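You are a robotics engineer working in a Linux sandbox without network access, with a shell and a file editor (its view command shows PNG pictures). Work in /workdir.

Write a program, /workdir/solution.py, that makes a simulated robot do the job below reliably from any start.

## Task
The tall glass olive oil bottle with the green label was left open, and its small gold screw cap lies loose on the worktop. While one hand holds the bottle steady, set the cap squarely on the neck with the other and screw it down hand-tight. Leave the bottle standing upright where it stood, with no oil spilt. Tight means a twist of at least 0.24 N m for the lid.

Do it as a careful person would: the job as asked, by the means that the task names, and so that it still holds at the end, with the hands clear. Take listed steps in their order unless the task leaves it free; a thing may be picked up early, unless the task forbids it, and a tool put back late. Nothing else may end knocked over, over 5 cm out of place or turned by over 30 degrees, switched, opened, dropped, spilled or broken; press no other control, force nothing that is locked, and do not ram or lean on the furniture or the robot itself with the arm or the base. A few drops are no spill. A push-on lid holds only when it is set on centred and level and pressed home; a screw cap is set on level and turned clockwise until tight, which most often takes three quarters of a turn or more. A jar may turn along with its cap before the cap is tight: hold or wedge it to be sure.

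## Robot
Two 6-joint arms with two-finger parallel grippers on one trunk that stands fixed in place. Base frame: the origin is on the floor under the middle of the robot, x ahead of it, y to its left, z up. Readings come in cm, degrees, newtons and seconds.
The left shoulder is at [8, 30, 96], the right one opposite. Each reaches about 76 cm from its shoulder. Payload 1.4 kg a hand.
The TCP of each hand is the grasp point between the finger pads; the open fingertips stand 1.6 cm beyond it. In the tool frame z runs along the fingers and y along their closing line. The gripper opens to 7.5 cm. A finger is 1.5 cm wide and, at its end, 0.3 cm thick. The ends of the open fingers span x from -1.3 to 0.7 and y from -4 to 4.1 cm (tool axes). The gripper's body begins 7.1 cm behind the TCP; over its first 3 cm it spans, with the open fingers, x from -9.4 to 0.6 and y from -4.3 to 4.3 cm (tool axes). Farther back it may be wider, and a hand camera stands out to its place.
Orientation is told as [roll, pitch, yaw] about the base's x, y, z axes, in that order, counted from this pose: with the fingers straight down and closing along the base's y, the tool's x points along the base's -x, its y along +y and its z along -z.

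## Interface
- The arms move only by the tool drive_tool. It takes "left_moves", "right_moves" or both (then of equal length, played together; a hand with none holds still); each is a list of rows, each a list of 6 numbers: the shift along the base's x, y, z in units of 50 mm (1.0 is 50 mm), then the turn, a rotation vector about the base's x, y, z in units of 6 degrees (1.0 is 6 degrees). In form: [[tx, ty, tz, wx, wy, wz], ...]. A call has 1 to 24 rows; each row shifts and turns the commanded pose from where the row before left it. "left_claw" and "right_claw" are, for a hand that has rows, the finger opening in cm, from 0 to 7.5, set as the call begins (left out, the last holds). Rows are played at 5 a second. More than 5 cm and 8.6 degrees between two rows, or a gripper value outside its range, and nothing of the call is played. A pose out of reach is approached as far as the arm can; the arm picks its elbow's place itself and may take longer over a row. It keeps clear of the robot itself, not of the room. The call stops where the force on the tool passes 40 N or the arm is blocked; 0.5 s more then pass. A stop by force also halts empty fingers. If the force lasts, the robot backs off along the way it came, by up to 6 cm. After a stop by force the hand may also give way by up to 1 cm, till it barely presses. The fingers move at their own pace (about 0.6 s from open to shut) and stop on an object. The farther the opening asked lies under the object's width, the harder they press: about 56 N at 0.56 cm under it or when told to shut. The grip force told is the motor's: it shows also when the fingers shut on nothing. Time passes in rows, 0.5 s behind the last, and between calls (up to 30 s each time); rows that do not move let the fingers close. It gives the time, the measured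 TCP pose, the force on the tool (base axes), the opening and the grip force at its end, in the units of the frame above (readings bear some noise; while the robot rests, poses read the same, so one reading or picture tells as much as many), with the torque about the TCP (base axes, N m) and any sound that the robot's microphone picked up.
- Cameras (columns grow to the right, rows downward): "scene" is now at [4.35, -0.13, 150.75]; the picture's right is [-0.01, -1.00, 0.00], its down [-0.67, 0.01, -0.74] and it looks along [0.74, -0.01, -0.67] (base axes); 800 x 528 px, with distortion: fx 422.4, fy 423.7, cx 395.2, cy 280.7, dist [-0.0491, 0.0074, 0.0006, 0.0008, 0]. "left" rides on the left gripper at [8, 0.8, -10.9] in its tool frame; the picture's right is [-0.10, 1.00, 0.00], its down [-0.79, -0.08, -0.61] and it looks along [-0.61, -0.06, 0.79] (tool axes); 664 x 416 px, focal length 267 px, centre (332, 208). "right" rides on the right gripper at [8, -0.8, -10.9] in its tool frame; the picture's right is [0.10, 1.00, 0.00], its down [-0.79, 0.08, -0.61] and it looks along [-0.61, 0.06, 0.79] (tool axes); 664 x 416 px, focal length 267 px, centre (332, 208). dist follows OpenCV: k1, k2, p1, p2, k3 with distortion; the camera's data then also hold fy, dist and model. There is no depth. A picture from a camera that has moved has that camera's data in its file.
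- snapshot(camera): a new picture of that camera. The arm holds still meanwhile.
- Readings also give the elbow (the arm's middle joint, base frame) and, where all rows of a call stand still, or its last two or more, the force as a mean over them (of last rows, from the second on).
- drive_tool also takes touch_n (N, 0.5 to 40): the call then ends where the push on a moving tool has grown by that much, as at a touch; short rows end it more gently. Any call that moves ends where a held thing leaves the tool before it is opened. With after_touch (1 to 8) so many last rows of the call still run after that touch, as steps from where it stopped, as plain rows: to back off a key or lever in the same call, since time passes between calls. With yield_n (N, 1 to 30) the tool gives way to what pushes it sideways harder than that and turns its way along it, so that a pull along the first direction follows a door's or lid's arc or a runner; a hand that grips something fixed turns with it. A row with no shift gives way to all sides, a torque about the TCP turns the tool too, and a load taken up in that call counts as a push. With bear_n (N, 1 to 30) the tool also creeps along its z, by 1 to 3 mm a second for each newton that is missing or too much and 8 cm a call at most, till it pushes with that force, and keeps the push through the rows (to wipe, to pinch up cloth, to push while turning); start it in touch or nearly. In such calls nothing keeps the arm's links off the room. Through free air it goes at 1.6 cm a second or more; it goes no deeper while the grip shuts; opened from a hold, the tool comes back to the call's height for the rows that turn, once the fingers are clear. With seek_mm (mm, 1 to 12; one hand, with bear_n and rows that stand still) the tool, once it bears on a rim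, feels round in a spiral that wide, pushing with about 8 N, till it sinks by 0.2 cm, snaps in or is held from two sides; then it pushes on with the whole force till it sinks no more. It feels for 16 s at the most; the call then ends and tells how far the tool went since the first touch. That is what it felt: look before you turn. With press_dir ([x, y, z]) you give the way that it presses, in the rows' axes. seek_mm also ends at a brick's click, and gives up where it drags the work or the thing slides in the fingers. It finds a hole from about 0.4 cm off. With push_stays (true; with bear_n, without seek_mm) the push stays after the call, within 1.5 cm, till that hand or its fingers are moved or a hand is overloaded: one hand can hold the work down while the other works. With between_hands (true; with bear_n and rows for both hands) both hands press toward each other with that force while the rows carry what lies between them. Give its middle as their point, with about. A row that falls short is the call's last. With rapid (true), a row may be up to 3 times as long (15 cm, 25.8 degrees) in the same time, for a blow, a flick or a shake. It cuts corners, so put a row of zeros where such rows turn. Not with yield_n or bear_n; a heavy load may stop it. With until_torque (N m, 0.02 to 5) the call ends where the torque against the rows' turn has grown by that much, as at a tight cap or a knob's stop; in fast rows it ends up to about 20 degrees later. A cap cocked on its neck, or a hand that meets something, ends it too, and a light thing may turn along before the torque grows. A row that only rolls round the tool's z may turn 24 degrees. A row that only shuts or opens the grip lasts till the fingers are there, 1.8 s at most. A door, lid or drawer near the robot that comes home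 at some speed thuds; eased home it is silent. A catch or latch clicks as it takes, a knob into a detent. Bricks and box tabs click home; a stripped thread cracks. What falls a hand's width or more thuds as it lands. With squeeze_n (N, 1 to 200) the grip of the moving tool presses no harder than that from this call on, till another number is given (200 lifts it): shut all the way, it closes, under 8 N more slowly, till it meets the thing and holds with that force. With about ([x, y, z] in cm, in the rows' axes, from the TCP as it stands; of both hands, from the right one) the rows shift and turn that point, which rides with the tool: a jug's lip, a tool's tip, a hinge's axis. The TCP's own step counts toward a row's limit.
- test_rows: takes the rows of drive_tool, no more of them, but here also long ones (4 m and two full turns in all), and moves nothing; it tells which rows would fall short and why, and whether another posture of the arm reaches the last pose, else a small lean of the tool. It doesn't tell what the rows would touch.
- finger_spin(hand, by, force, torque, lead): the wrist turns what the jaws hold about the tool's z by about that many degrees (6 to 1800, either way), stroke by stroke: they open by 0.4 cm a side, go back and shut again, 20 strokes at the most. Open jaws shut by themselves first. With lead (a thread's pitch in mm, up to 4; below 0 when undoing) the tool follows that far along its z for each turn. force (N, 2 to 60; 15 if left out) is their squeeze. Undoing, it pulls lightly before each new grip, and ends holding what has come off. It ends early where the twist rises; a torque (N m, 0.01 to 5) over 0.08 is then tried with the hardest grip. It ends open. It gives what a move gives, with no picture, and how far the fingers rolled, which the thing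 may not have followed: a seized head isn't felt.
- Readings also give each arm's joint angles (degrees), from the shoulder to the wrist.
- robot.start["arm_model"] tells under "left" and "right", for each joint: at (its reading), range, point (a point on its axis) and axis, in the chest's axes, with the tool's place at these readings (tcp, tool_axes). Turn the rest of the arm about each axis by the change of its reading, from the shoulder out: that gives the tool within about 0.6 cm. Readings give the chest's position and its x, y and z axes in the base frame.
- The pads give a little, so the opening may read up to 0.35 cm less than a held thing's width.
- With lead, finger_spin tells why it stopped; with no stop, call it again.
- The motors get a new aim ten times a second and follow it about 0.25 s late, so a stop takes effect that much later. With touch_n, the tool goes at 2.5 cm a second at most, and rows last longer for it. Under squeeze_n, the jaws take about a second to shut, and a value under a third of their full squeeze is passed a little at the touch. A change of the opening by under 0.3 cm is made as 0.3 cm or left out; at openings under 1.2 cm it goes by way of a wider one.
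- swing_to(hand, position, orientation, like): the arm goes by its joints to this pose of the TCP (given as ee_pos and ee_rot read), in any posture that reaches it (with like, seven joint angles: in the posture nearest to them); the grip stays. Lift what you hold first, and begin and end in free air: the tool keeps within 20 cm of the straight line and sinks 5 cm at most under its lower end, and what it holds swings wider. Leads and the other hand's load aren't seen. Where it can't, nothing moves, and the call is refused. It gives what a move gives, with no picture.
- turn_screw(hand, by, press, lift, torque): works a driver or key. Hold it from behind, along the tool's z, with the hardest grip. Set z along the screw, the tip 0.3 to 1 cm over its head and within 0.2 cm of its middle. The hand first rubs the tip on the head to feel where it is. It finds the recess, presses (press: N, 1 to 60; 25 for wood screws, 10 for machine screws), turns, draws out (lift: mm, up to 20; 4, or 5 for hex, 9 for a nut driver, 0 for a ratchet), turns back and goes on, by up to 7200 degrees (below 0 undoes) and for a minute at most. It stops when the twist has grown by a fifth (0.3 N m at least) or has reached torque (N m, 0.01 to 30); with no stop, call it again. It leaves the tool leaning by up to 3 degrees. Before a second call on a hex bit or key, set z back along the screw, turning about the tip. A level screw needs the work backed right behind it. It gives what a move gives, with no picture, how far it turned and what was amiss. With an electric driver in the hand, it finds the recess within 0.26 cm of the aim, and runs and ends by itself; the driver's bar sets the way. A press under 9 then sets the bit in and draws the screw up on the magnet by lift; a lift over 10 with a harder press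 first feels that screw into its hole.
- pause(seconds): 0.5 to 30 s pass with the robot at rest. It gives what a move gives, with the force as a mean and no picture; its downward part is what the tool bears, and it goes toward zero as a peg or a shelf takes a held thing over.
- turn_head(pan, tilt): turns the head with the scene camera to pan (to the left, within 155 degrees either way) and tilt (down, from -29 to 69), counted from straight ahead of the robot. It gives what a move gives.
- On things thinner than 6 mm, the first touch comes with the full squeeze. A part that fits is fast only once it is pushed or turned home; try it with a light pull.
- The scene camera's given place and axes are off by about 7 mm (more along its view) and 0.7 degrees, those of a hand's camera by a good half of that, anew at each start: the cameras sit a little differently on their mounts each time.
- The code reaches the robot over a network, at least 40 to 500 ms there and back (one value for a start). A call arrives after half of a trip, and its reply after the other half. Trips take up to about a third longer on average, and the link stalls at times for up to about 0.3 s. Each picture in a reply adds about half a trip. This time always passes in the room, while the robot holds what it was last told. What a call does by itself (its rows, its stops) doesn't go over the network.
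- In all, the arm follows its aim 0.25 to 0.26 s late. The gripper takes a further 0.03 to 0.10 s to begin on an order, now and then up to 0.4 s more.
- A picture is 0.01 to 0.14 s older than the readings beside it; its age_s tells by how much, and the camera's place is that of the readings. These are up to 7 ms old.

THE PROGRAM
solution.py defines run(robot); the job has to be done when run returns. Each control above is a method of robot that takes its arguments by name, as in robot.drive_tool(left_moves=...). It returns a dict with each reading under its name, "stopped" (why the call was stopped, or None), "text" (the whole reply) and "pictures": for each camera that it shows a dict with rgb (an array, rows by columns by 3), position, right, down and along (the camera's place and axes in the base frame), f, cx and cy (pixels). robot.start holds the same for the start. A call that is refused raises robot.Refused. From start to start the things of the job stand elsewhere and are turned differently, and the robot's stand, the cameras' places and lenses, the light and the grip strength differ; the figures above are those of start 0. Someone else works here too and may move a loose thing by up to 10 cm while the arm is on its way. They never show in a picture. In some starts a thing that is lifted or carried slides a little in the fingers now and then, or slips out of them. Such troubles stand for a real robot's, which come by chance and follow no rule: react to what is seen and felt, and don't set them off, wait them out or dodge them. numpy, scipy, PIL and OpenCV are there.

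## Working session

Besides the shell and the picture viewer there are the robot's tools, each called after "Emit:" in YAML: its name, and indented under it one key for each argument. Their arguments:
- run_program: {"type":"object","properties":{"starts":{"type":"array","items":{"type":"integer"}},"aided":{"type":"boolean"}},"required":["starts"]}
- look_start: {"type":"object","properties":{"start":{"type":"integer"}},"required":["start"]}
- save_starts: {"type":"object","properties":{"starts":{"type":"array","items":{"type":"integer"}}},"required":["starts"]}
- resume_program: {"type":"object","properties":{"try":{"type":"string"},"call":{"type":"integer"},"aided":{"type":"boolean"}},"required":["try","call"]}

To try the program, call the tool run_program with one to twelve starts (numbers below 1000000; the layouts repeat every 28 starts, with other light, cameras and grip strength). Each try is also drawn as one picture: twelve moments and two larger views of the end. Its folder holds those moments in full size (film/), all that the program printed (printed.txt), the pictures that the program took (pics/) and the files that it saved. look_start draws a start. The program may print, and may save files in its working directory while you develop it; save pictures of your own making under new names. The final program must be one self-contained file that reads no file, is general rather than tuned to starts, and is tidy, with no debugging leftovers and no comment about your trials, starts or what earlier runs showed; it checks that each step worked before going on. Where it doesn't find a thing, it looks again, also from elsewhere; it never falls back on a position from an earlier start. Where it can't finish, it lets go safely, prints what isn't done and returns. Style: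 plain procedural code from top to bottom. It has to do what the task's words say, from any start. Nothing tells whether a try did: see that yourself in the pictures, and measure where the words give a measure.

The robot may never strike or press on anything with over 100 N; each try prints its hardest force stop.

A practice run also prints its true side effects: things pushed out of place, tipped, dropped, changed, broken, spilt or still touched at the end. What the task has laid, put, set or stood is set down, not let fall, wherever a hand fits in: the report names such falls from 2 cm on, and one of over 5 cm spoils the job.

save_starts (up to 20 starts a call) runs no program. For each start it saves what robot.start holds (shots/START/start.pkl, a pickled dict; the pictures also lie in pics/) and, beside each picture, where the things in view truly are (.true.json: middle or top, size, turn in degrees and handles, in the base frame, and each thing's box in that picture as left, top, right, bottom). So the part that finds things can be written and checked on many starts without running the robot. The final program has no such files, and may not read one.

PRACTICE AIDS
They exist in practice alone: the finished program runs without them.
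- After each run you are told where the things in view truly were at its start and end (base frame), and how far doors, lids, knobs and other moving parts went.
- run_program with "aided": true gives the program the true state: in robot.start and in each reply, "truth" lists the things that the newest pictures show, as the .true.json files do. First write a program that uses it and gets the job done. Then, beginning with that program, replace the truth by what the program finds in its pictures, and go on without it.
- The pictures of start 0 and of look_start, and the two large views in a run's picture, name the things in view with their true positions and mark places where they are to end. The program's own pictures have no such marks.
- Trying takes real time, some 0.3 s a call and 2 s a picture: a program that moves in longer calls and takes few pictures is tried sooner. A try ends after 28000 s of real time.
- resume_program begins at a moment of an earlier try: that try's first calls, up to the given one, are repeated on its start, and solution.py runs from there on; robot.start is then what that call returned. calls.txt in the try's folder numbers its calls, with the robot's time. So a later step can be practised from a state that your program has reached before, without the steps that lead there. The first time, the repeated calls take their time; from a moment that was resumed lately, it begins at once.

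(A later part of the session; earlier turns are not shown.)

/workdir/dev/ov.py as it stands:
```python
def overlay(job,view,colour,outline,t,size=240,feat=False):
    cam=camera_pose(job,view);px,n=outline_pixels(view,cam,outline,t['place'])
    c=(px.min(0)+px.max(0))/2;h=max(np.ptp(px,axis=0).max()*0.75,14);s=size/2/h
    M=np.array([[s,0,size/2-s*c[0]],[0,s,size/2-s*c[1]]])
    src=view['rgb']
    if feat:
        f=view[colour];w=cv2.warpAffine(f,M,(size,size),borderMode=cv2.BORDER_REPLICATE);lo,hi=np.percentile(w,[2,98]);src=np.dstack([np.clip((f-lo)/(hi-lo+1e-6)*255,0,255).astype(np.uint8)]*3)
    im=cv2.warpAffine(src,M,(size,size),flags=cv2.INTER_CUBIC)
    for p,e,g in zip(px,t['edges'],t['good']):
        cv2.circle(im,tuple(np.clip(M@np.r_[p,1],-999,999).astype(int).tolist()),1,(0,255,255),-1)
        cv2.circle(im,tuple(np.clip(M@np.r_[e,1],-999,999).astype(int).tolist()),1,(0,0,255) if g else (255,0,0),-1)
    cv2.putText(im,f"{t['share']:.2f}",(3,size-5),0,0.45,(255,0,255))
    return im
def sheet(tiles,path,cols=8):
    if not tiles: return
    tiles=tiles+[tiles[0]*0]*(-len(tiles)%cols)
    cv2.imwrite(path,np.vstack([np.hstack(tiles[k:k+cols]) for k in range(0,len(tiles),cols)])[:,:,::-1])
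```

```bash
cd /workdir; ls; ls dev dev/src runs; wc -l dev/src/*; cat dev/src/a_model.py
```

```text
__pycache__
dev
pics
runs
shots
solution.py
start0
dev:
an1.py
an2.py
an3.py
an4.py
an5.py
an6.py
an7.py
an8.py
base.py
build.sh
cam.py
e1.py
e2.py
e3.py
e4.py
hooks.py
kin.py
ld.py
mock.py
mont.py
ov.py
src
t1.py
t10.py
t11.py
t12.py
t2.py
t3.py
t4.py
t5.py
t6.py
t7.py
t8.py
t9.py
vp.py

dev/src:
a_model.py
b_vision.py
c_motion.py

runs:
003_start0
004_start9
005_start0
005_start11
005_start17
005_start2
006_start1
006_start17
006_start2
007_start1
007_start17
007_start2
  255 dev/src/a_model.py
  316 dev/src/b_vision.py
  144 dev/src/c_motion.py
  715 total
"""Set the loose screw cap on the olive oil bottle and screw it hand-tight.

The neck is too high for a hand from above, so the cap is taken from the side
with a level hand and turned in strokes about its own axis while the other hand
holds the bottle. The arms' readings are a few degrees off, so a Kalman filter
learns the arms' errors and the places of the things from every picture.

Lengths are in cm, angles in degrees, forces in N and torques in N m.
"""
import cv2
import numpy as np
from scipy.spatial.transform import Rotation

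UP = np.array([0.0, 0.0, 1.0])
OTHER = {"left": "right", "right": "left"}

# The things. Heights count from the worktop.
WORKTOP_HEIGHT = 91.0
BOTTLE_HALF_WIDTH, BOTTLE_HEIGHT = 3.1, 28.8
LABEL_HALF_WIDTH, LABEL_HALF_HEIGHT, LABEL_MIDDLE = 2.545, 6.775, 10.0
CAP_RADIUS, CAP_HEIGHT = 1.525, 2.0

# The arms.
JOINTS = [0, 1, 3, 4, 5, 6]
LEAST_ELBOW = 24.0
BACKLASH = np.array([0.14, 0.0, 0.0, 0.0, 0.05, 0.0])
FRICTION = np.array([0.2, 0.7, 0.6, 0.5, 0.3, 0.25]) + BACKLASH
LINK_WEIGHTS = np.array([12.8, 9.8, 5.9, 8.8])
OPEN = 7.5
OPEN_TIPS = np.array([[0.63, -3.91, 1.5], [0.63, 3.91, 1.5]])

# What the filter estimates, each with its first guess and spread.
ARM_UNKNOWNS = {
    "offset": ([0.0] * 6, [0.6, 2.0, 2.5, 3.0, 2.0, 3.0]),
    "sag": ([0.04, 0.2, 0.3], [0.04, 0.1, 0.15]),
    "play": ([0.0] * 6, [0.15, 0.2, 0.3, 0.4, 0.3, 0.3]),
    "camera turn": ([0.0] * 3, [0.35] * 3),
    "camera shift": ([0.0] * 3, [0.25] * 3),
}
UNKNOWNS = {f"{side} {name}": guess for side in OTHER for name, guess in ARM_UNKNOWNS.items()}
UNKNOWNS.update({
    "room yaw": ([0.0], [3.0]),
    "worktop": ([WORKTOP_HEIGHT], [0.5]),
    "bottle": ([0.0] * 3, [100.0, 100.0, 45.0]),
    "lean": ([0.0] * 3, [0.05] * 3),
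    "cap": ([0.0] * 2, [100.0] * 2),
    "held cap": ([0.0] * 3, [1.0] * 3),
})
ENDS = np.cumsum([len(guess) for guess, _ in UNKNOWNS.values()])
PART = {name: slice(end - len(UNKNOWNS[name][0]), end) for name, end in zip(UNKNOWNS, ENDS)}


class Trouble(Exception):
    """The job cannot go on."""


# ---------------------------------------------------------------- geometry

def turn(vector):
    return cv2.Rodrigues(np.radians(np.asarray(vector, float)))[0]


def turn_vector(matrix):
    return Rotation.from_matrix(matrix).as_rotvec(degrees=True)


def unit(vectors):
    return vectors / np.linalg.norm(vectors, axis=-1, keepdims=True)


def heading(yaw):
    return turn(UP * yaw)[:, 0]


def yaw_of(vector):
    return np.degrees(np.arctan2(vector[1], vector[0]))


def hand_axes(yaw, tilt):
    """Tool axes with the fingers pointing along yaw, tilt below level, closing level."""
    return turn(UP * yaw) @ turn([0, tilt - 90, 0]) @ np.diag([-1.0, 1.0, -1.0])


def slopes(function, values, step=1e-3):
    """Value and Jacobian of a function."""
    value = function(values)
    changed = [function(values + step * row) for row in np.eye(len(values))]
    return value, (np.array(changed) - value).T / step


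# ---------------------------------------------------------------- arm model

def chain(arm, joints):
    """Tool position and axes, and each joint's point and axis, of the flawless arm."""
    axes, origin = arm["chest axes"], arm["chest"]
    points, hinges = np.empty((6, 3)), np.empty((6, 3))
    for i, (point, hinge) in enumerate(zip(arm["points"], arm["hinges"])):
        points[i], hinges[i] = origin + axes @ point, axes @ hinge
        axes = axes @ turn(hinge * (joints[i] - arm["at"][i]))
        origin = points[i] - axes @ point
    return origin + axes @ arm["tcp"], axes @ arm["tool axes"], points, hinges


def jacobian(arm, joints):
    """Tool motion (cm, degrees) for each degree of each joint."""
    position, _, points, hinges = chain(arm, joints)
    return np.vstack([np.radians(np.cross(hinges, position - points)).T, hinges.T])


def gravity_torques(arm, joints):
    _, axes, points, hinges = chain(arm, joints)
    middles = np.array([(points[1] + points[2]) / 2, (points[2] + points[3]) / 2,
                        points[4], points[5] + 2 * axes[:, 2]])
    moments = [LINK_WEIGHTS[i:] @ (middles[i:] - points[i + 1]) / 100 for i in range(3)]
    return np.sum(np.cross(moments, -UP) * hinges[1:4], axis=1)


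def tool_pose(job, side, joints=None, state=None):
    """Where the tool truly is at these joint readings."""
    arm = job[side]
    joints = arm["joints"] if joints is None else joints
    state = job["state"] if state is None else state
    bent = joints + state[PART[side + " offset"]] + state[PART[side + " play"]]
    bent[1:4] += state[PART[side + " sag"]] * gravity_torques(arm, joints)
    return chain(arm, bent)[:2]


def solve(job, side, pose, joints=None, free=np.ones(6), turn_weight=0.3):
    """Joint readings that bring the tool nearest to a true pose, and how far it stays off."""
    arm = job[side]
    joints = arm["joints"] if joints is None else joints
    weights = np.array([1, 1, 1] + [turn_weight] * 3)
    for _ in range(40):
        position, axes = tool_pose(job, side, joints)
        error = weights * np.r_[pose[0] - position, turn_vector(pose[1] @ axes.T)]
        slope = weights[:, None] * jacobian(arm, joints) * free
        step = np.linalg.solve(slope.T @ slope + 1e-5 * np.eye(6), slope.T @ error)
        moved = np.clip(joints + step / max(1, np.abs(step).max() / 20), *arm["limits"])
        if np.abs(moved - joints).max() < 0.003:
            break
        joints = moved
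    return joints, np.linalg.norm(error)


def note_joints(job, side, joints, position, axes):
    """Take in rounded joint readings, refined by the tool pose that was read with them."""
    arm = job[side]
    model_position, model_axes = chain(arm, joints)[:2]
    weights = np.array([3.0, 3.0, 3.0, 1.0, 1.0, 1.0])
    slope = weights[:, None] * jacobian(arm, joints)
    error = weights * np.r_[position - model_position, turn_vector(axes @ model_axes.T)]
    joints = joints + np.linalg.solve(slope.T @ slope + 0.3 * np.eye(6), slope.T @ error)
    fade(job, side + " play", np.exp(-np.linalg.norm(joints - arm["motors"]) / 80))
    arm["motors"], arm["joints"] = joints, np.clip(arm["joints"], joints - BACKLASH, joints + BACKLASH)


def read_pose(reply, side):
    axes = Rotation.from_euler("xyz", reply[side + "_ee_rot"], degrees=True).as_matrix()
    return np.array(reply[side + "_ee_pos"], float), axes @ np.diag([-1.0, 1.0, -1.0])


def note_reply(job, reply):
    job["reply"] = reply
    for side in OTHER:
        joints = np.array(reply[side + "_joint angles"], float)[JOINTS]
        note_joints(job, side, joints, *read_pose(reply, side))


def picture_axes(picture):
    axes = np.array([picture["right"], picture["down"], picture["along"]], float).T
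    return Rotation.from_matrix(axes).as_matrix()


def new_job(robot):
    start = robot.start
    job = {"robot": robot, "reply": start, "edge": None,
           "state": np.concatenate([guess for guess, _ in UNKNOWNS.values()]),
           "covariance": np.diag(np.concatenate([spread for _, spread in UNKNOWNS.values()]) ** 2)}
    for side in OTHER:
        model = start["arm_model"][side]
        at = np.array(model["at"], float)[JOINTS]
        limits = np.array(model["range"], float)[JOINTS].T + [[2.0], [-2.0]]
        limits[0, 2] = LEAST_ELBOW
        arm = {"at": at, "limits": limits, "motors": at, "joints": at, "aim": at,
               "points": np.array(model["point"], float)[JOINTS],
               "hinges": unit(np.array(model["axis"], float)[JOINTS]),
               "tcp": np.array(model["tcp"], float),
               "tool axes": Rotation.from_matrix(np.array(model["tool_axes"]).T).as_matrix(),
               "chest": np.array(start["chest position"], float),
               "chest axes": np.array(start["chest axes"], float).T}
        position, axes = chain(arm, at)[:2]
        picture = start["pictures"][side]
        arm["camera place"] = axes.T @ (picture["position"] - position)
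        arm["camera axes"] = axes.T @ picture_axes(picture)
        job[side] = arm
    return job


# ---------------------------------------------------------------- Kalman filter

def known(job, name):
    return job["state"][PART[name]].copy()


def fade(job, name, keep):
    """Let a part of the state drift back toward its first guess."""
    part = PART[name]
    job["state"][part] *= keep
    job["covariance"][part, :] *= keep
    job["covariance"][:, part] *= keep
    job["covariance"][part, part] += np.diag(np.square(UNKNOWNS[name][1])) * (1 - keep ** 2)


def loosen(job, name, spread, guess=None):
    """Allow for a part of the state having changed."""
    part = PART[name]
    job["covariance"][part, part] += np.diag(np.square(spread))
    if guess is not None:
        job["state"][part] = guess


def observe(job, misfit, noise, most_surprise=5.0):
    """Update the state so that misfit(state) nears zero, unless that is too unlikely."""
    prior, covariance = job["state"], job["covariance"]
    state = prior
    for _ in range(2):
        value, slope = slopes(misfit, state)
        gain = np.linalg.solve(slope @ covariance @ slope.T + noise, slope @ covariance).T
        state = prior - gain @ (value + slope @ (prior - state))
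    if (state - prior) @ np.linalg.solve(covariance, state - prior) > most_surprise ** 2:
        return False
    rest = np.eye(len(state)) - gain @ slope
    job["state"], job["covariance"] = state, rest @ covariance @ rest.T + gain @ noise @ gain.T
    return True


def label_place(state):
    """The bottle's axis at the height of the label's middle, and the bottle's yaw."""
    x, y, yaw = state[PART["bottle"]]
    return np.array([x, y, state[PART["worktop"]][0] + LABEL_MIDDLE, yaw])


def mouth_place(state):
    x, y, _ = state[PART["bottle"]]
    return np.array([x, y, state[PART["worktop"]][0] + BOTTLE_HEIGHT]) + state[PART["lean"]]


def cap_place(state):
    return np.r_[state[PART["cap"]], state[PART["worktop"]] + CAP_HEIGHT / 2]


def held_cap_place(job, side, state):
    position, axes = tool_pose(job, side, state=state)
    return position + axes @ state[PART["held cap"]]
```

```bash
cd /workdir; cat dev/src/b_vision.py
```

```text
# ---------------------------------------------------------------- cameras

def camera_pose(job, view, state=None):
    if view["name"] == "scene":
        return view["pose"]
    side = view["name"]
    state = job["state"] if state is None else state
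    position, axes = tool_pose(job, side, view["joints"], state)
    place = job[side]["camera place"] + state[PART[side + " camera shift"]]
    return (position + axes @ place,
            axes @ turn(state[PART[side + " camera turn"]]) @ job[side]["camera axes"])


def project(view, camera, points):
    """Pixels of points; what lies behind or far beside the camera lands outside the picture."""
    local = (points - camera[0]) @ camera[1]
    x, y = np.moveaxis(np.clip(local[..., :2] / np.maximum(local[..., 2:], 1e-3), -1.6, 1.6), -1, 0)
    k1, k2, p1, p2, k3 = view["distortion"]
    square = x * x + y * y
    scale = 1 + square * (k1 + square * (k2 + square * k3))
    bent = np.stack([x * scale + 2 * p1 * x * y + p2 * (square + 2 * x * x),
                     y * scale + 2 * p2 * x * y + p1 * (square + 2 * y * y)], axis=-1)
    return bent * np.diag(view["lens"])[:2] + view["lens"][:2, 2]


def rays(view, pixels):
    """Unit rays through pixels, in the camera's axes."""
    flat = cv2.undistortPoints(np.array(pixels, float).reshape(-1, 1, 2), view["lens"], view["distortion"])
    return unit(np.c_[flat[:, 0], np.ones(len(flat))])


def sample(image, pixels):
    """Image values at a table of pixels, NaN outside the picture."""
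    return np.concatenate([
        cv2.remap(image, pixels[first:first + 30000].astype(np.float32), None, cv2.INTER_LINEAR,
                  borderMode=cv2.BORDER_CONSTANT, borderValue=np.nan)
        for first in range(0, len(pixels), 30000)])


def new_view(name, picture):
    red, green, blue = np.moveaxis(
        np.log(cv2.GaussianBlur(picture["rgb"].astype(np.float32), (0, 0), 0.7) + 8), -1, 0)
    return {"name": name, "rgb": picture["rgb"],
            "lens": np.array([[picture["f"], 0, picture["cx"]],
                              [0, picture.get("fy", picture["f"]), picture["cy"]], [0, 0, 1.0]]),
            "distortion": np.array(picture.get("dist", np.zeros(5)), float),
            "bright": (red + green + blue) / 3,
            "green": np.minimum(green - red, 2 * (green - blue) + 0.2),
            "gold": green - blue - 2 * np.maximum(red - green - 0.45, 0) - 2 * np.maximum(green - red, 0),
            "glass": green - (red + blue) / 2}


def room_axes(view, guess):
    """The camera's axes in the room's frame, from the room's upright and level edges.

    Returns the axes and their covariance, or None where the picture has too few edges.
    """
    lines = cv2.createLineSegmentDetector().detect(cv2.cvtColor(view["rgb"], cv2.COLOR_RGB2GRAY))[0]
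    if lines is None:
        return None
    lines = lines.reshape(-1, 4).astype(float)
    lengths = np.linalg.norm(lines[:, 2:] - lines[:, :2], axis=1)
    keep = lengths > 14
    if view["name"] != "scene":
        x, y = (((lines[:, :2] + lines[:, 2:]) / 2 - view["lens"][:2, 2]) / view["lens"][0, 0]).T
        keep &= (y < -0.2) | (np.abs(x) > 0.56 + 1.15 * y)     # not the hand's own fingers
    if keep.sum() < 8:
        return None
    lines, lengths = lines[keep], lengths[keep]
    normals = unit(np.cross(rays(view, lines[:, :2]), rays(view, lines[:, 2:])))
    steps = np.arange(-9, 9.1, 1.5)
    grid = np.array(np.meshgrid(steps, steps, steps)).reshape(3, -1).T
    tried = Rotation.from_rotvec(grid, degrees=True).as_matrix() @ guess
    axes = tried[(np.exp(-(np.abs(tried @ normals.T).min(axis=1) / 0.02) ** 2) @ lengths).argmax()]
    for width in (0.03, 0.02, 0.015, 0.01, 0.01, 0.007, 0.007, 0.007):
        turned = normals @ axes.T
        nearest = np.eye(3)[np.abs(turned).argmin(axis=1)]
        error, slope = np.sum(turned * nearest, axis=1), np.radians(np.cross(turned, nearest))
        spread = np.hypot(width, 0.3 / lengths)
        weighted = slope.T * lengths / 40 / spread ** 2 / (1 + (error / spread) ** 2) ** 2
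        covariance = np.linalg.inv(weighted @ slope + 0.03 * np.eye(3))
        axes = turn(-covariance @ weighted @ error) @ axes
    return axes, covariance


def take_in(job, name, picture):
    """Make a view of a picture and learn from it how its camera is turned."""
    view = new_view(name, picture)
    position, axes = np.array(picture["position"], float), picture_axes(picture)
    if name == "scene":
        view["pose"] = position, axes
    else:
        arm = job[name]
        tool_axes = axes @ arm["camera axes"].T
        note_joints(job, name, arm["motors"], position - tool_axes @ arm["camera place"], tool_axes)
        view["joints"] = arm["joints"]

    def axes_in_room(state):
        return turn(-UP * state[PART["room yaw"]]) @ camera_pose(job, view, state)[1]

    seen = room_axes(view, axes_in_room(job["state"]))
    if seen is not None:
        noise = seen[1] + np.eye(3) * (0.6 if name == "scene" else 0.12) ** 2
        view["levelled"] = observe(job, lambda state: turn_vector(axes_in_room(state) @ seen[0].T), noise)
        if name == "scene" and view["levelled"]:
            view["pose"] = position, turn(UP * known(job, "room yaw")) @ seen[0]
    return view


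def look(job, name):
    return take_in(job, name, job["robot"].snapshot(camera=name)["pictures"][name])


def sight_fingertips(job, side, views):
    """Learn where the camera sits on the hand from the tips of the open, black fingers."""
    def tip_pixels(state):
        position, axes = tool_pose(job, side, views[0]["joints"], state)
        return project(views[0], camera_pose(job, views[0], state), position + OPEN_TIPS @ axes.T)

    brightest = np.exp(np.max([view["bright"] for view in views], axis=0))
    tips = []
    for column, row in tip_pixels(job["state"]).astype(int):
        window = brightest[row - 25:row + 45, column - 24:column + 25]
        dark = window < (np.percentile(window[-15:], 20) + np.percentile(window, 75)) / 2
        dark = cv2.morphologyEx(dark.astype(np.uint8), cv2.MORPH_OPEN, np.ones((3, 3)))
        count, blobs, sizes, _ = cv2.connectedComponentsWithStats(dark)
        if count < 2:
            return False
        rows, columns = np.nonzero(blobs == 1 + sizes[1:, 4].argmax())
        tips.append([columns[rows <= rows.min() + 2].mean() + column - 24, rows.min() + row - 25])
    return observe(job, lambda state: (tip_pixels(state) - tips).ravel(), np.eye(4) * 0.8 ** 2, 4.0)


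# ---------------------------------------------------------------- outlines
# An outline is a row of points on a thing's rim as seen from the eye, with the
# rim's direction at each point and a point inside.

def label_outline(place, eye):
    facing = heading(place[3])
    middle, across = place[:3] - BOTTLE_HALF_WIDTH * facing, np.cross(UP, facing)
    points, directions = [], []
    for sign in (-1, 1):
        for share in np.linspace(-0.92, 0.92, 16):
            points.append(sign * LABEL_HALF_WIDTH * across + share * LABEL_HALF_HEIGHT * UP)
            directions.append(UP)
        for share in np.linspace(-0.8, 0.8, 8):
            points.append(share * LABEL_HALF_WIDTH * across + sign * LABEL_HALF_HEIGHT * UP)
            directions.append(across)
    return middle + points, np.array(directions), middle


def round_outline(middle, axis, eye, flanks, ends):
    """Outline of a round thing; flanks and ends are (height, radius), ends below and above the middle."""
    height_of_eye = (eye - middle) @ axis
    toward = eye - middle - height_of_eye * axis
    distance = np.linalg.norm(toward)
    toward, across = toward / distance, np.cross(axis, toward) / distance
    points, directions = [], []
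    for height, radius in flanks:
        near = radius / distance
        for sign in (-1, 1):
            points.append(height * axis + radius * (near * toward + sign * np.sqrt(1 - near ** 2) * across))
            directions.append(axis)
    for height, radius in ends:
        front = 1 if (height_of_eye - height) * height < 0 else -1
        for angle in np.radians(np.linspace(-60, 60, 11)):
            points.append(height * axis + radius * (front * np.cos(angle) * toward + np.sin(angle) * across))
            directions.append(np.cos(angle) * across - front * np.sin(angle) * toward)
    return middle + points, np.array(directions), middle


def cap_outline(place, eye, axis=UP):
    flanks = [(height, CAP_RADIUS) for height in np.linspace(-0.8, 0.7, 7)]
    return round_outline(place, axis, eye, flanks, [(-CAP_HEIGHT / 2, CAP_RADIUS), (CAP_HEIGHT / 2, CAP_RADIUS - 0.1)])


def outline_pixels(view, camera, outline, place):
    """Pixels of an outline and its outward normals in the picture."""
    points, directions, inside = outline(place, camera[0])
    pixels = project(view, camera, points)
    normals = unit(project(view, camera, points + 0.01 * directions) - pixels + 1e-12)[:, ::-1] * [1, -1]
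    outward = np.sum(normals * (pixels - project(view, camera, inside)), axis=1) > 0
    return pixels, np.where(outward[:, None], normals, -normals)


def search(job, view, colour, outline, places, margin):
    """The best of many places for a thing that has more of a colour than what lies round it."""
    camera = camera_pose(job, view)
    middle = places.mean(axis=0)
    points, _, inside = outline(middle, camera[0])
    spokes = (points - inside)[::2]
    middles = inside + (places - middle)[:, None, :3]
    within, beyond = [sample(view[colour], project(view, camera, middles + spokes + step * unit(spokes)))
                      for step in (-margin, margin)]
    contrast = np.nan_to_num(np.clip(within - beyond, -0.4, 0.4))
    score = contrast.mean(axis=1) - 0.5 * contrast.std(axis=1)
    return places[score.argmax()]


def profiles(image, pixels, normals, offsets):
    """Image values across an outline, smoothed along it."""
    along = normals[:, ::-1] * [1, -1]
    return sum(sample(image, (pixels + shift * along)[:, None] + offsets[:, None] * normals[:, None])
               for shift in (-1, 0, 1)) / 3


def half_way(view, pixels, normals):
    """How far outward of the pixels the colour is half way between inside and outside."""
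    offsets = np.linspace(-2.5, 2.5, 21)
    colours = profiles(view["rgb"].astype(np.float32), pixels, normals, offsets)
    change = np.diff(colours, axis=1)
    rise = np.nan_to_num(np.sum(change * change.sum(axis=1, keepdims=True), axis=2))
    peak = np.maximum(rise - 0.4 * rise.max(axis=1, keepdims=True), 0)
    return peak @ (offsets[1:] - 0.125) / (peak.sum(axis=1) + 1e-9)


def trace(job, view, colour, outline, place, spread, least_step, reaches=(8, 5, 3, 2, 2)):
    """Fit an outline to where a colour ends. Returns the place and the edge points that agree."""
    camera, guess = camera_pose(job, view), np.array(place, float)
    for reach in reaches:
        pixels, normals = outline_pixels(view, camera, outline, place)
        offsets = np.arange(-reach - 1.5, reach + 1.6, 0.25)
        values = profiles(view[colour], pixels, normals, offsets)
        visible = np.isfinite(values).all(axis=1)
        steps, offsets = np.nan_to_num(values[:, :-12] - values[:, 12:]), offsets[6:-6]
        best = (steps * (1 - 0.3 * (offsets / reach) ** 2)).argmax(axis=1)
        strong = visible & (steps[np.arange(len(best)), best] > least_step)
        edges = pixels + offsets[best, None] * normals
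        edges = edges + half_way(view, edges, normals)[:, None] * normals

        def misfit(place):
            return np.sum((project(view, camera, outline(place, camera[0])[0]) - edges) * normals, axis=1)

        error, slope = slopes(misfit, place)
        change, prior = np.zeros(len(place)), np.diag(1 / np.square(spread))
        for width in (reach, reach / 2, reach / 3, reach / 3):
            weighted = slope.T * strong / (1 + ((error + slope @ change) / width) ** 2) ** 2
            change = -np.linalg.solve(weighted @ slope + prior, weighted @ error + prior @ (place - guess))
        place = place + change
    good = strong & (np.abs(error + slope @ change) < 1.2)
    return {"place": place, "edges": edges, "normals": normals, "good": good,
            "share": good.sum() / max(visible.sum(), 0.6 * len(good))}


def learn(job, view, outline, traced, place_in):
    """Hand a traced outline to the filter; place_in(state) is where the state puts the thing."""
    good = traced["good"]
    edges, normals = traced["edges"][good], traced["normals"][good]

    def misfit(state):
        camera = camera_pose(job, view, state)
        points = outline(place_in(state), camera[0])[0][good]
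        return np.sum((project(view, camera, points) - edges) * normals, axis=1)

    if view["name"] == "scene":
        return observe(job, lambda state: (place_in(state) - traced["place"])[:2], np.eye(2) * 2.0 ** 2)
    return observe(job, misfit, np.eye(len(edges)) + 0.5 ** 2 * normals @ normals.T + 0.3 ** 2)


def grid_round(middle, *steps):
    return middle + np.array(np.meshgrid(*steps)).reshape(len(steps), -1).T


def sight_bottle(job, view, middle=None, reach=12.0):
    """Find the bottle by its green label within reach of a point, or of where it was."""
    last = label_place(job["state"])
    place = np.r_[last[:2] if middle is None else middle, last[2:]]
    for span, step in ((reach, 1.0), (1.2, 0.3)):
        steps = np.arange(-span, span + 0.01, step)
        places = grid_round(place, steps, steps, np.arange(-2, 3) * step, [0])
        place = search(job, view, "green", label_outline, places, 0.3 + step / 2)
    traced = trace(job, view, "green", label_outline, place, [3, 3, 3, 30], 0.1)
    if traced["share"] < 0.6:
        return False
    if middle is None and learn(job, view, label_outline, traced, label_place):
        return True
    loosen(job, "bottle", [10, 10, 20], traced["place"][[0, 1, 3]])
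    return learn(job, view, label_outline, traced, label_place)


def sight_cap(job, view, middle=None, reach=12.0):
    """Find the gold cap on the worktop within reach of a point, or of where it was."""
    last = cap_place(job["state"])
    place = np.r_[last[:2] if middle is None else middle, last[2]]
    for span, step in ((reach, 0.5), (0.6, 0.15)):
        steps = np.arange(-span, span + 0.01, step)
        places = grid_round(place, steps, steps, np.arange(-2, 3) * step)
        places = places[np.linalg.norm(places[:, :2] - known(job, "bottle")[:2], axis=1) > 4.5]
        if len(places) == 0:
            return False
        place = search(job, view, "gold", cap_outline, places, 0.25 + step / 2)
    traced = trace(job, view, "gold", cap_outline, place, [1, 1, 1], 0.1, (4, 3, 2, 2))
    if traced["share"] < 0.6:
        return False
    if middle is None and learn(job, view, cap_outline, traced, cap_place):
        return True
    loosen(job, "cap", [10, 10], traced["place"][:2])
    return learn(job, view, cap_outline, traced, cap_place)


def sight_edge(job, view):
    """How far along the room's x the worktop's lit top ends, in front of the cap; or None."""
    ahead, cap = heading(known(job, "room yaw")[0]), cap_place(job["state"])
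    depths, widths = np.arange(-1.0, 30.0, 0.1), np.arange(-12.0, 12.0, 0.3)
    points = cap - CAP_HEIGHT / 2 * UP - depths[:, None, None] * ahead + widths[:, None] * np.cross(UP, ahead)
    strip = sample(view["bright"], project(view, camera_pose(job, view), points))
    drops = strip[:-8] - strip[8:]
    seen = np.isfinite(drops).sum(axis=1) > 25
    drop = np.zeros(len(drops))
    drop[seen] = np.nanmedian(drops[seen], axis=1)
    if drop.max() < 0.15:
        return None
    first = np.argmax(drop > 0.15)
    return cap @ ahead - depths[first + drop[first:first + 8].argmax() + 4]
```

```bash
cd /workdir; cat dev/src/c_motion.py; cat dev/build.sh; cat dev/hooks.py; cat dev/e4.py
```

```text
# ---------------------------------------------------------------- room to move

def hand_balls(pose, opening):
    """Balls that cover a hand: their middles and radii. The first two are the fingertips."""
    half = opening / 2
    balls = np.array([[-0.3, -half, 0.6, 1.0], [-0.3, half, 0.6, 1.0],
                      [-1.5, -half - 0.3, -3.5, 1.8], [-1.5, half + 0.3, -3.5, 1.8],
                      [-4.4, -1.5, -10.0, 5.0], [-4.4, 1.5, -10.0, 5.0], [-6.0, 0.0, -17.0, 5.5],
                      [4.0, 0.0, -11.5, 1.3], [8.0, 0.0, -11.2, 2.3]])
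    return pose[0] + balls[:, :3] @ pose[1].T, balls[:, 3]


def bottle_room(job, pose, opening=OPEN):
    middles, radii = hand_balls(pose, opening)
    height = middles[:, 2] - known(job, "worktop")
    aside = np.linalg.norm(middles[:, :2] - known(job, "bottle")[:2], axis=1)
    body = np.hypot(np.maximum(aside - 4.2, 0), np.maximum(height - 22, 0))
    neck = np.hypot(np.maximum(aside - 1.5, 0), np.maximum(height - BOTTLE_HEIGHT, 0))
    return (np.minimum(body, neck) - radii).min()


def worktop_room(job, pose, first_ball=0):
    middles, radii = hand_balls(pose, OPEN)
    before = job["edge"] - middles @ heading(known(job, "room yaw")[0])
    above = middles[:, 2] - known(job, "worktop")
    outside = np.where((before > 0) & (above > 0), np.hypot(before, above), np.maximum(before, above))
    return (outside - radii)[first_ball:].min()


def hands_room(pose, other_pose):
    (middles, radii), (others, other_radii) = hand_balls(pose, OPEN), hand_balls(other_pose, OPEN)
    return (np.linalg.norm(middles[:, None] - others, axis=2) - radii[:, None] - other_radii).min()


def room(job, side, pose):
    return min(bottle_room(job, pose), worktop_room(job, pose), hands_room(pose, tool_pose(job, OTHER[side])))


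def outward(job, side, point):
    """The yaw from the shoulder to a point."""
    return yaw_of(point - chain(job[side], job[side]["joints"])[2][0])


def reaches(job, side, *poses):
    return all(solve(job, side, pose)[1] < 0.05 for pose in poses)


# ---------------------------------------------------------------- moving

def line(start, end, step):
    """Poses on the straight way from one pose to another, step cm or twice as many degrees apart."""
    shift, swing = end[0] - start[0], turn_vector(end[1] @ start[1].T)
    count = int(max(np.linalg.norm(shift), np.linalg.norm(swing) / 2) / step) + 1
    return [(start[0] + shift * share, turn(swing * share) @ start[1])
            for share in np.arange(1, count + 1) / count]


def drive(job, side, aims, **options):
    """Send an arm's motors through these aims. Returns why it was stopped, or None."""
    arm, rows = job[side], []
    position, axes = chain(arm, arm["aim"])[:2]
    for aim in aims:
        next_position, next_axes = chain(arm, aim)[:2]
        row = np.r_[(next_position - position) / 5, turn_vector(next_axes @ axes.T) / 6]
        parts = int(max(np.linalg.norm(row[:3]) / 0.9, np.linalg.norm(row[3:]) / 1.35)) + 1
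        rows += [(row / parts).tolist()] * parts
        position, axes = next_position, next_axes
    for first in range(0, len(rows), 24):
        reply = job["robot"].drive_tool(**{side + "_moves": rows[first:first + 24]}, **options)
        note_reply(job, reply)
        stopped = reply["stopped"] or next((key for key in reply if "as far as" in key), None)
        if stopped:
            arm["aim"] = arm["motors"]
            return stopped
    arm["aim"] = aims[-1]
    return None


def follow(job, side, poses, push=np.zeros(6), **options):
    """Lead the tool through true poses, with each motor aimed ahead by its friction."""
    arm = job[side]
    goal, aims = arm["joints"], []
    lead = np.clip(arm["aim"] - arm["joints"] - push, -FRICTION, FRICTION)
    for pose in poses:
        last, goal = goal, solve(job, side, pose, goal)[0]
        lead = np.clip(lead + 5 * (goal - last), -FRICTION, FRICTION)
        aims.append(goal + lead + push)
    return drive(job, side, aims + aims[-1:], **options)


def settle(job, side, pose, tolerance=0.15):
    """Nudge the motors till the tool rests at the pose. Returns how far it stays off."""
    arm = job[side]
    for attempt in range(6):
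        position, axes = tool_pose(job, side)
        miss = np.linalg.norm(pose[0] - position)
        if attempt == 5 or miss < tolerance and np.linalg.norm(turn_vector(pose[1] @ axes.T)) < 0.8:
            return miss
        # The shoulder sticks, so the last millimetres are left to the other joints.
        free = np.array([1, attempt == 0 or miss > 0.5, 1, 1, 1, 1])
        error = solve(job, side, pose, free=free, turn_weight=0.1)[0] - arm["joints"]
        way, lag = np.sign(error), arm["aim"] - arm["joints"]
        aim = arm["joints"] + error + way * np.clip(way * lag, 0.8 * FRICTION, 2.5 * FRICTION)
        aim = np.where(np.abs(error) > 0.1 * FRICTION, aim, arm["aim"])
        drive(job, side, [(arm["aim"] + aim) / 2, aim, aim])


def go(job, side, pose, step=2.5):
    stopped = follow(job, side, line(tool_pose(job, side), pose, step))
    if stopped and "left the tool" not in stopped:
        raise Trouble(f"the {side} arm was stopped on its way: {stopped}")


def travel(job, side, pose):
    """Go to a pose in free air: straight if there is room, else drawn back and raised on the way."""
    start = tool_pose(job, side)
    needed = min(3.0, room(job, side, start) - 0.1, room(job, side, pose) - 0.1)
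    back_start, back_end = (heading(outward(job, side, end[0])) for end in (start, pose))
    routes = [[pose]]
    for back, rise in ((0, 5), (6, 5), (12, 5), (18, 8)):
        leave = start[0] - back * back_start + rise * UP, start[1]
        arrive = pose[0] - back * back_end + rise * UP, pose[1]
        routes += [[leave, pose], [arrive, pose], [leave, arrive, pose]]
    best, best_room = None, -np.inf
    for route in routes:
        poses = [step for a, b in zip([start] + route, route) for step in line(a, b, 2.5)]
        least = min(room(job, side, step) for step in poses)
        if least > best_room and reaches(job, side, *route[:-1]):
            best, best_room = route, least
            if least >= needed:
                break
    if best_room < min(needed, 1.0) - 0.5:
        raise Trouble(f"the {side} hand has no free way")
    for waypoint in best:
        go(job, side, waypoint)


def grip(job, side, opening, squeeze=None):
    """Set the fingers, let them get there and return the opening that they reached."""
    options = {side + "_claw": opening} if squeeze is None else {side + "_claw": opening, "squeeze_n": squeeze}
    drive(job, side, [job[side]["aim"]] * (6 if squeeze else 3), **options)
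    return job["reply"][side + "_grip_width"]

#!/bin/bash
# build.sh [extra files...] : dev build with hooks
cd /workdir/dev; cat src/a_model.py src/b_vision.py src/c_motion.py "$@" ov.py hooks.py > ../solution.py; python3 -m py_compile ../solution.py

# ---- DEV HOOKS
import pickle as _pk, time as _tm
np.set_printoptions(suppress=True, precision=2, linewidth=220)
LOG=[];TILES=[];OUT=open('log.txt','w');TRUTH={}
def say(*a): print(*a,file=OUT,flush=True)
def ang(R):
    z=R[:,2];yaw=yaw_of(z);tilt=-np.degrees(np.arcsin(z[2]));return np.array([yaw,tilt,turn_vector(hand_axes(yaw,tilt).T@R)[2]])
class Spy:
    def __init__(s,r): s.r=r;s.start=r.start;s.Refused=r.Refused;s.n=0;LOG.append(('start',{},r.start));s.truth(r.start)
    def truth(s,r):
        t=r.get('truth');t=t.get('things',t) if isinstance(t,dict) else t
        TRUTH.clear();TRUTH.update({x['name']:x for x in t or []})
    def __getattr__(s,k):
        def f(**kw):
            r=getattr(s.r,k)(**kw);s.n+=1;LOG.append((k,kw,r))
            if k=='snapshot': s.truth(r)
            return r
        return f
def _wrap(name,after):
    f=globals()[name]
    def g(*a,**k):
        r=f(*a,**k);after(r,*a,**k);return r
    globals()[name]=g
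def _drive(r,job,side,aims,**o):
    p,R=tool_pose(job,side);y=job['reply']
    say(f"#{job['robot'].n} t{y['time']} {side[0]} n{len(aims)} p",p,'a',ang(R).round(1),'lag',job[side]['aim']-job[side]['motors'],'F',np.round(y[side+'_ft_force']),'T',np.array(y[side+'_wrist_torque']),'w',y[side+'_grip_width'],o or '',r or '',*[f'{k}: {y[k]}' for k in y if not k.startswith(('left_','right_','chest','head','time','text','stopped','pictures','truth','left j','right j','stops so'))])
def _look(r,job,name):
    say(f"#{job['robot'].n} look",name,r.get('levelled'),*[(k[:3],v['centre'],v['yaw'],v['tilt']) for k,v in TRUTH.items() if k in('lid','olive oil bottle')])
    LOG.append(('state',dict(name=name,joints=r.get('joints')),job['state'].copy()))
def _trace(t,job,view,colour,outline,place,*a,**k):
    im=overlay(job,view,colour,outline,t);cv2.putText(im,f"{job['robot'].n} {view['name'][0]}",(3,14),0,0.5,(255,0,255));TILES.append(im);say('   trace',colour,round(t['share'],2),t['place'])
def _learn(r,job,view,outline,t,place_in): say('   learn',r,'->',place_in(job['state']))
_wrap('drive',_drive);_wrap('look',_look);_wrap('trace',_trace);_wrap('learn',_learn)
_wrap('settle',lambda r,job,side,pose,*a,**k:say('   settled',round(r,2),tool_pose(job,side)[0]-pose[0],turn_vector(tool_pose(job,side)[1]@pose[1].T)))
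_wrap('sight_edge',lambda r,*a:say('   edge',r));_wrap('sight_fingertips',lambda r,job,side,v:say('   tips',r,known(job,side+' camera shift')))
_run=run
def run(robot):
    try: _run(Spy(robot))
    finally:
        _pk.dump(LOG,open('log.pkl','wb'))
        for i in range(0,len(TILES),48): sheet(TILES[i:i+48],f'traces{i//48}.png')
def run(robot):
    job=new_job(robot)
    v=take_in(job,'scene',robot.start['pictures']['scene'])
    sight_bottle(job,v,[62,0],30);sight_cap(job,v,known(job,'bottle')[:2],24);job['edge']=sight_edge(job,v)
    views={s:[take_in(job,s,robot.start['pictures'][s])] for s in OTHER}
    for s,y in (('left',28),('right',-28)):
        go(job,s,(np.array([36,y,105.]),hand_axes(-np.sign(y)*10,60)));views[s].append(look(job,s))
    s='right';c=cap_place(job['state']);az=outward(job,s,c);u=heading(az)
    travel(job,s,(c-14*u+14*UP,hand_axes(az,40)));v=look(job,s);views[s].append(v);sight_fingertips(job,s,views[s]);sight_bottle(job,v);sight_cap(job,v);job['edge']=sight_edge(job,v) or job['edge']
    c=cap_place(job['state']);tilt=next(t for t in (50,45,40,35,30,25) if reaches(job,s,(c+3*UP,hand_axes(az,t))));say('tilt',tilt)
    travel(job,s,(c-4*u+6*UP,hand_axes(az,tilt)));v=look(job,s);sight_cap(job,v)
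    c=cap_place(job['state']);P=(c+2.5*UP,hand_axes(az,tilt));go(job,s,P,1);settle(job,s,P);v=look(job,s);sight_cap(job,v)
    c=cap_place(job['state']);P=(c+0.7*UP,hand_axes(az,tilt));go(job,s,P,.5);settle(job,s,P);look(job,s)
    grip(job,s,0,40);look(job,s);go(job,s,(c+6*UP-2*u,P[1]),1);look(job,s)
    rng=np.random.default_rng(1);n=0;first=None
    while n<44:
        p=np.array([rng.uniform(40,c[0]),rng.uniform(-36,c[1]-6),rng.uniform(93,124)]);R=hand_axes(outward(job,s,p)+rng.uniform(-30,30),rng.uniform(-8,50))@turn([0,0,rng.uniform(-15,15)])
        P=(p,R)
        if n%11==10: P=first
        if not reaches(job,s,P) or room(job,s,P)<4: continue
        first=first or P;n+=1
        travel(job,s,P)
        if n%2: settle(job,s,P)
        look(job,s)
    P=(c+5*UP-4*u,hand_axes(az,tilt));travel(job,s,P);go(job,s,(c+0.7*UP-4*u,P[1]),.5);grip(job,s,7.5);go(job,s,P)
```

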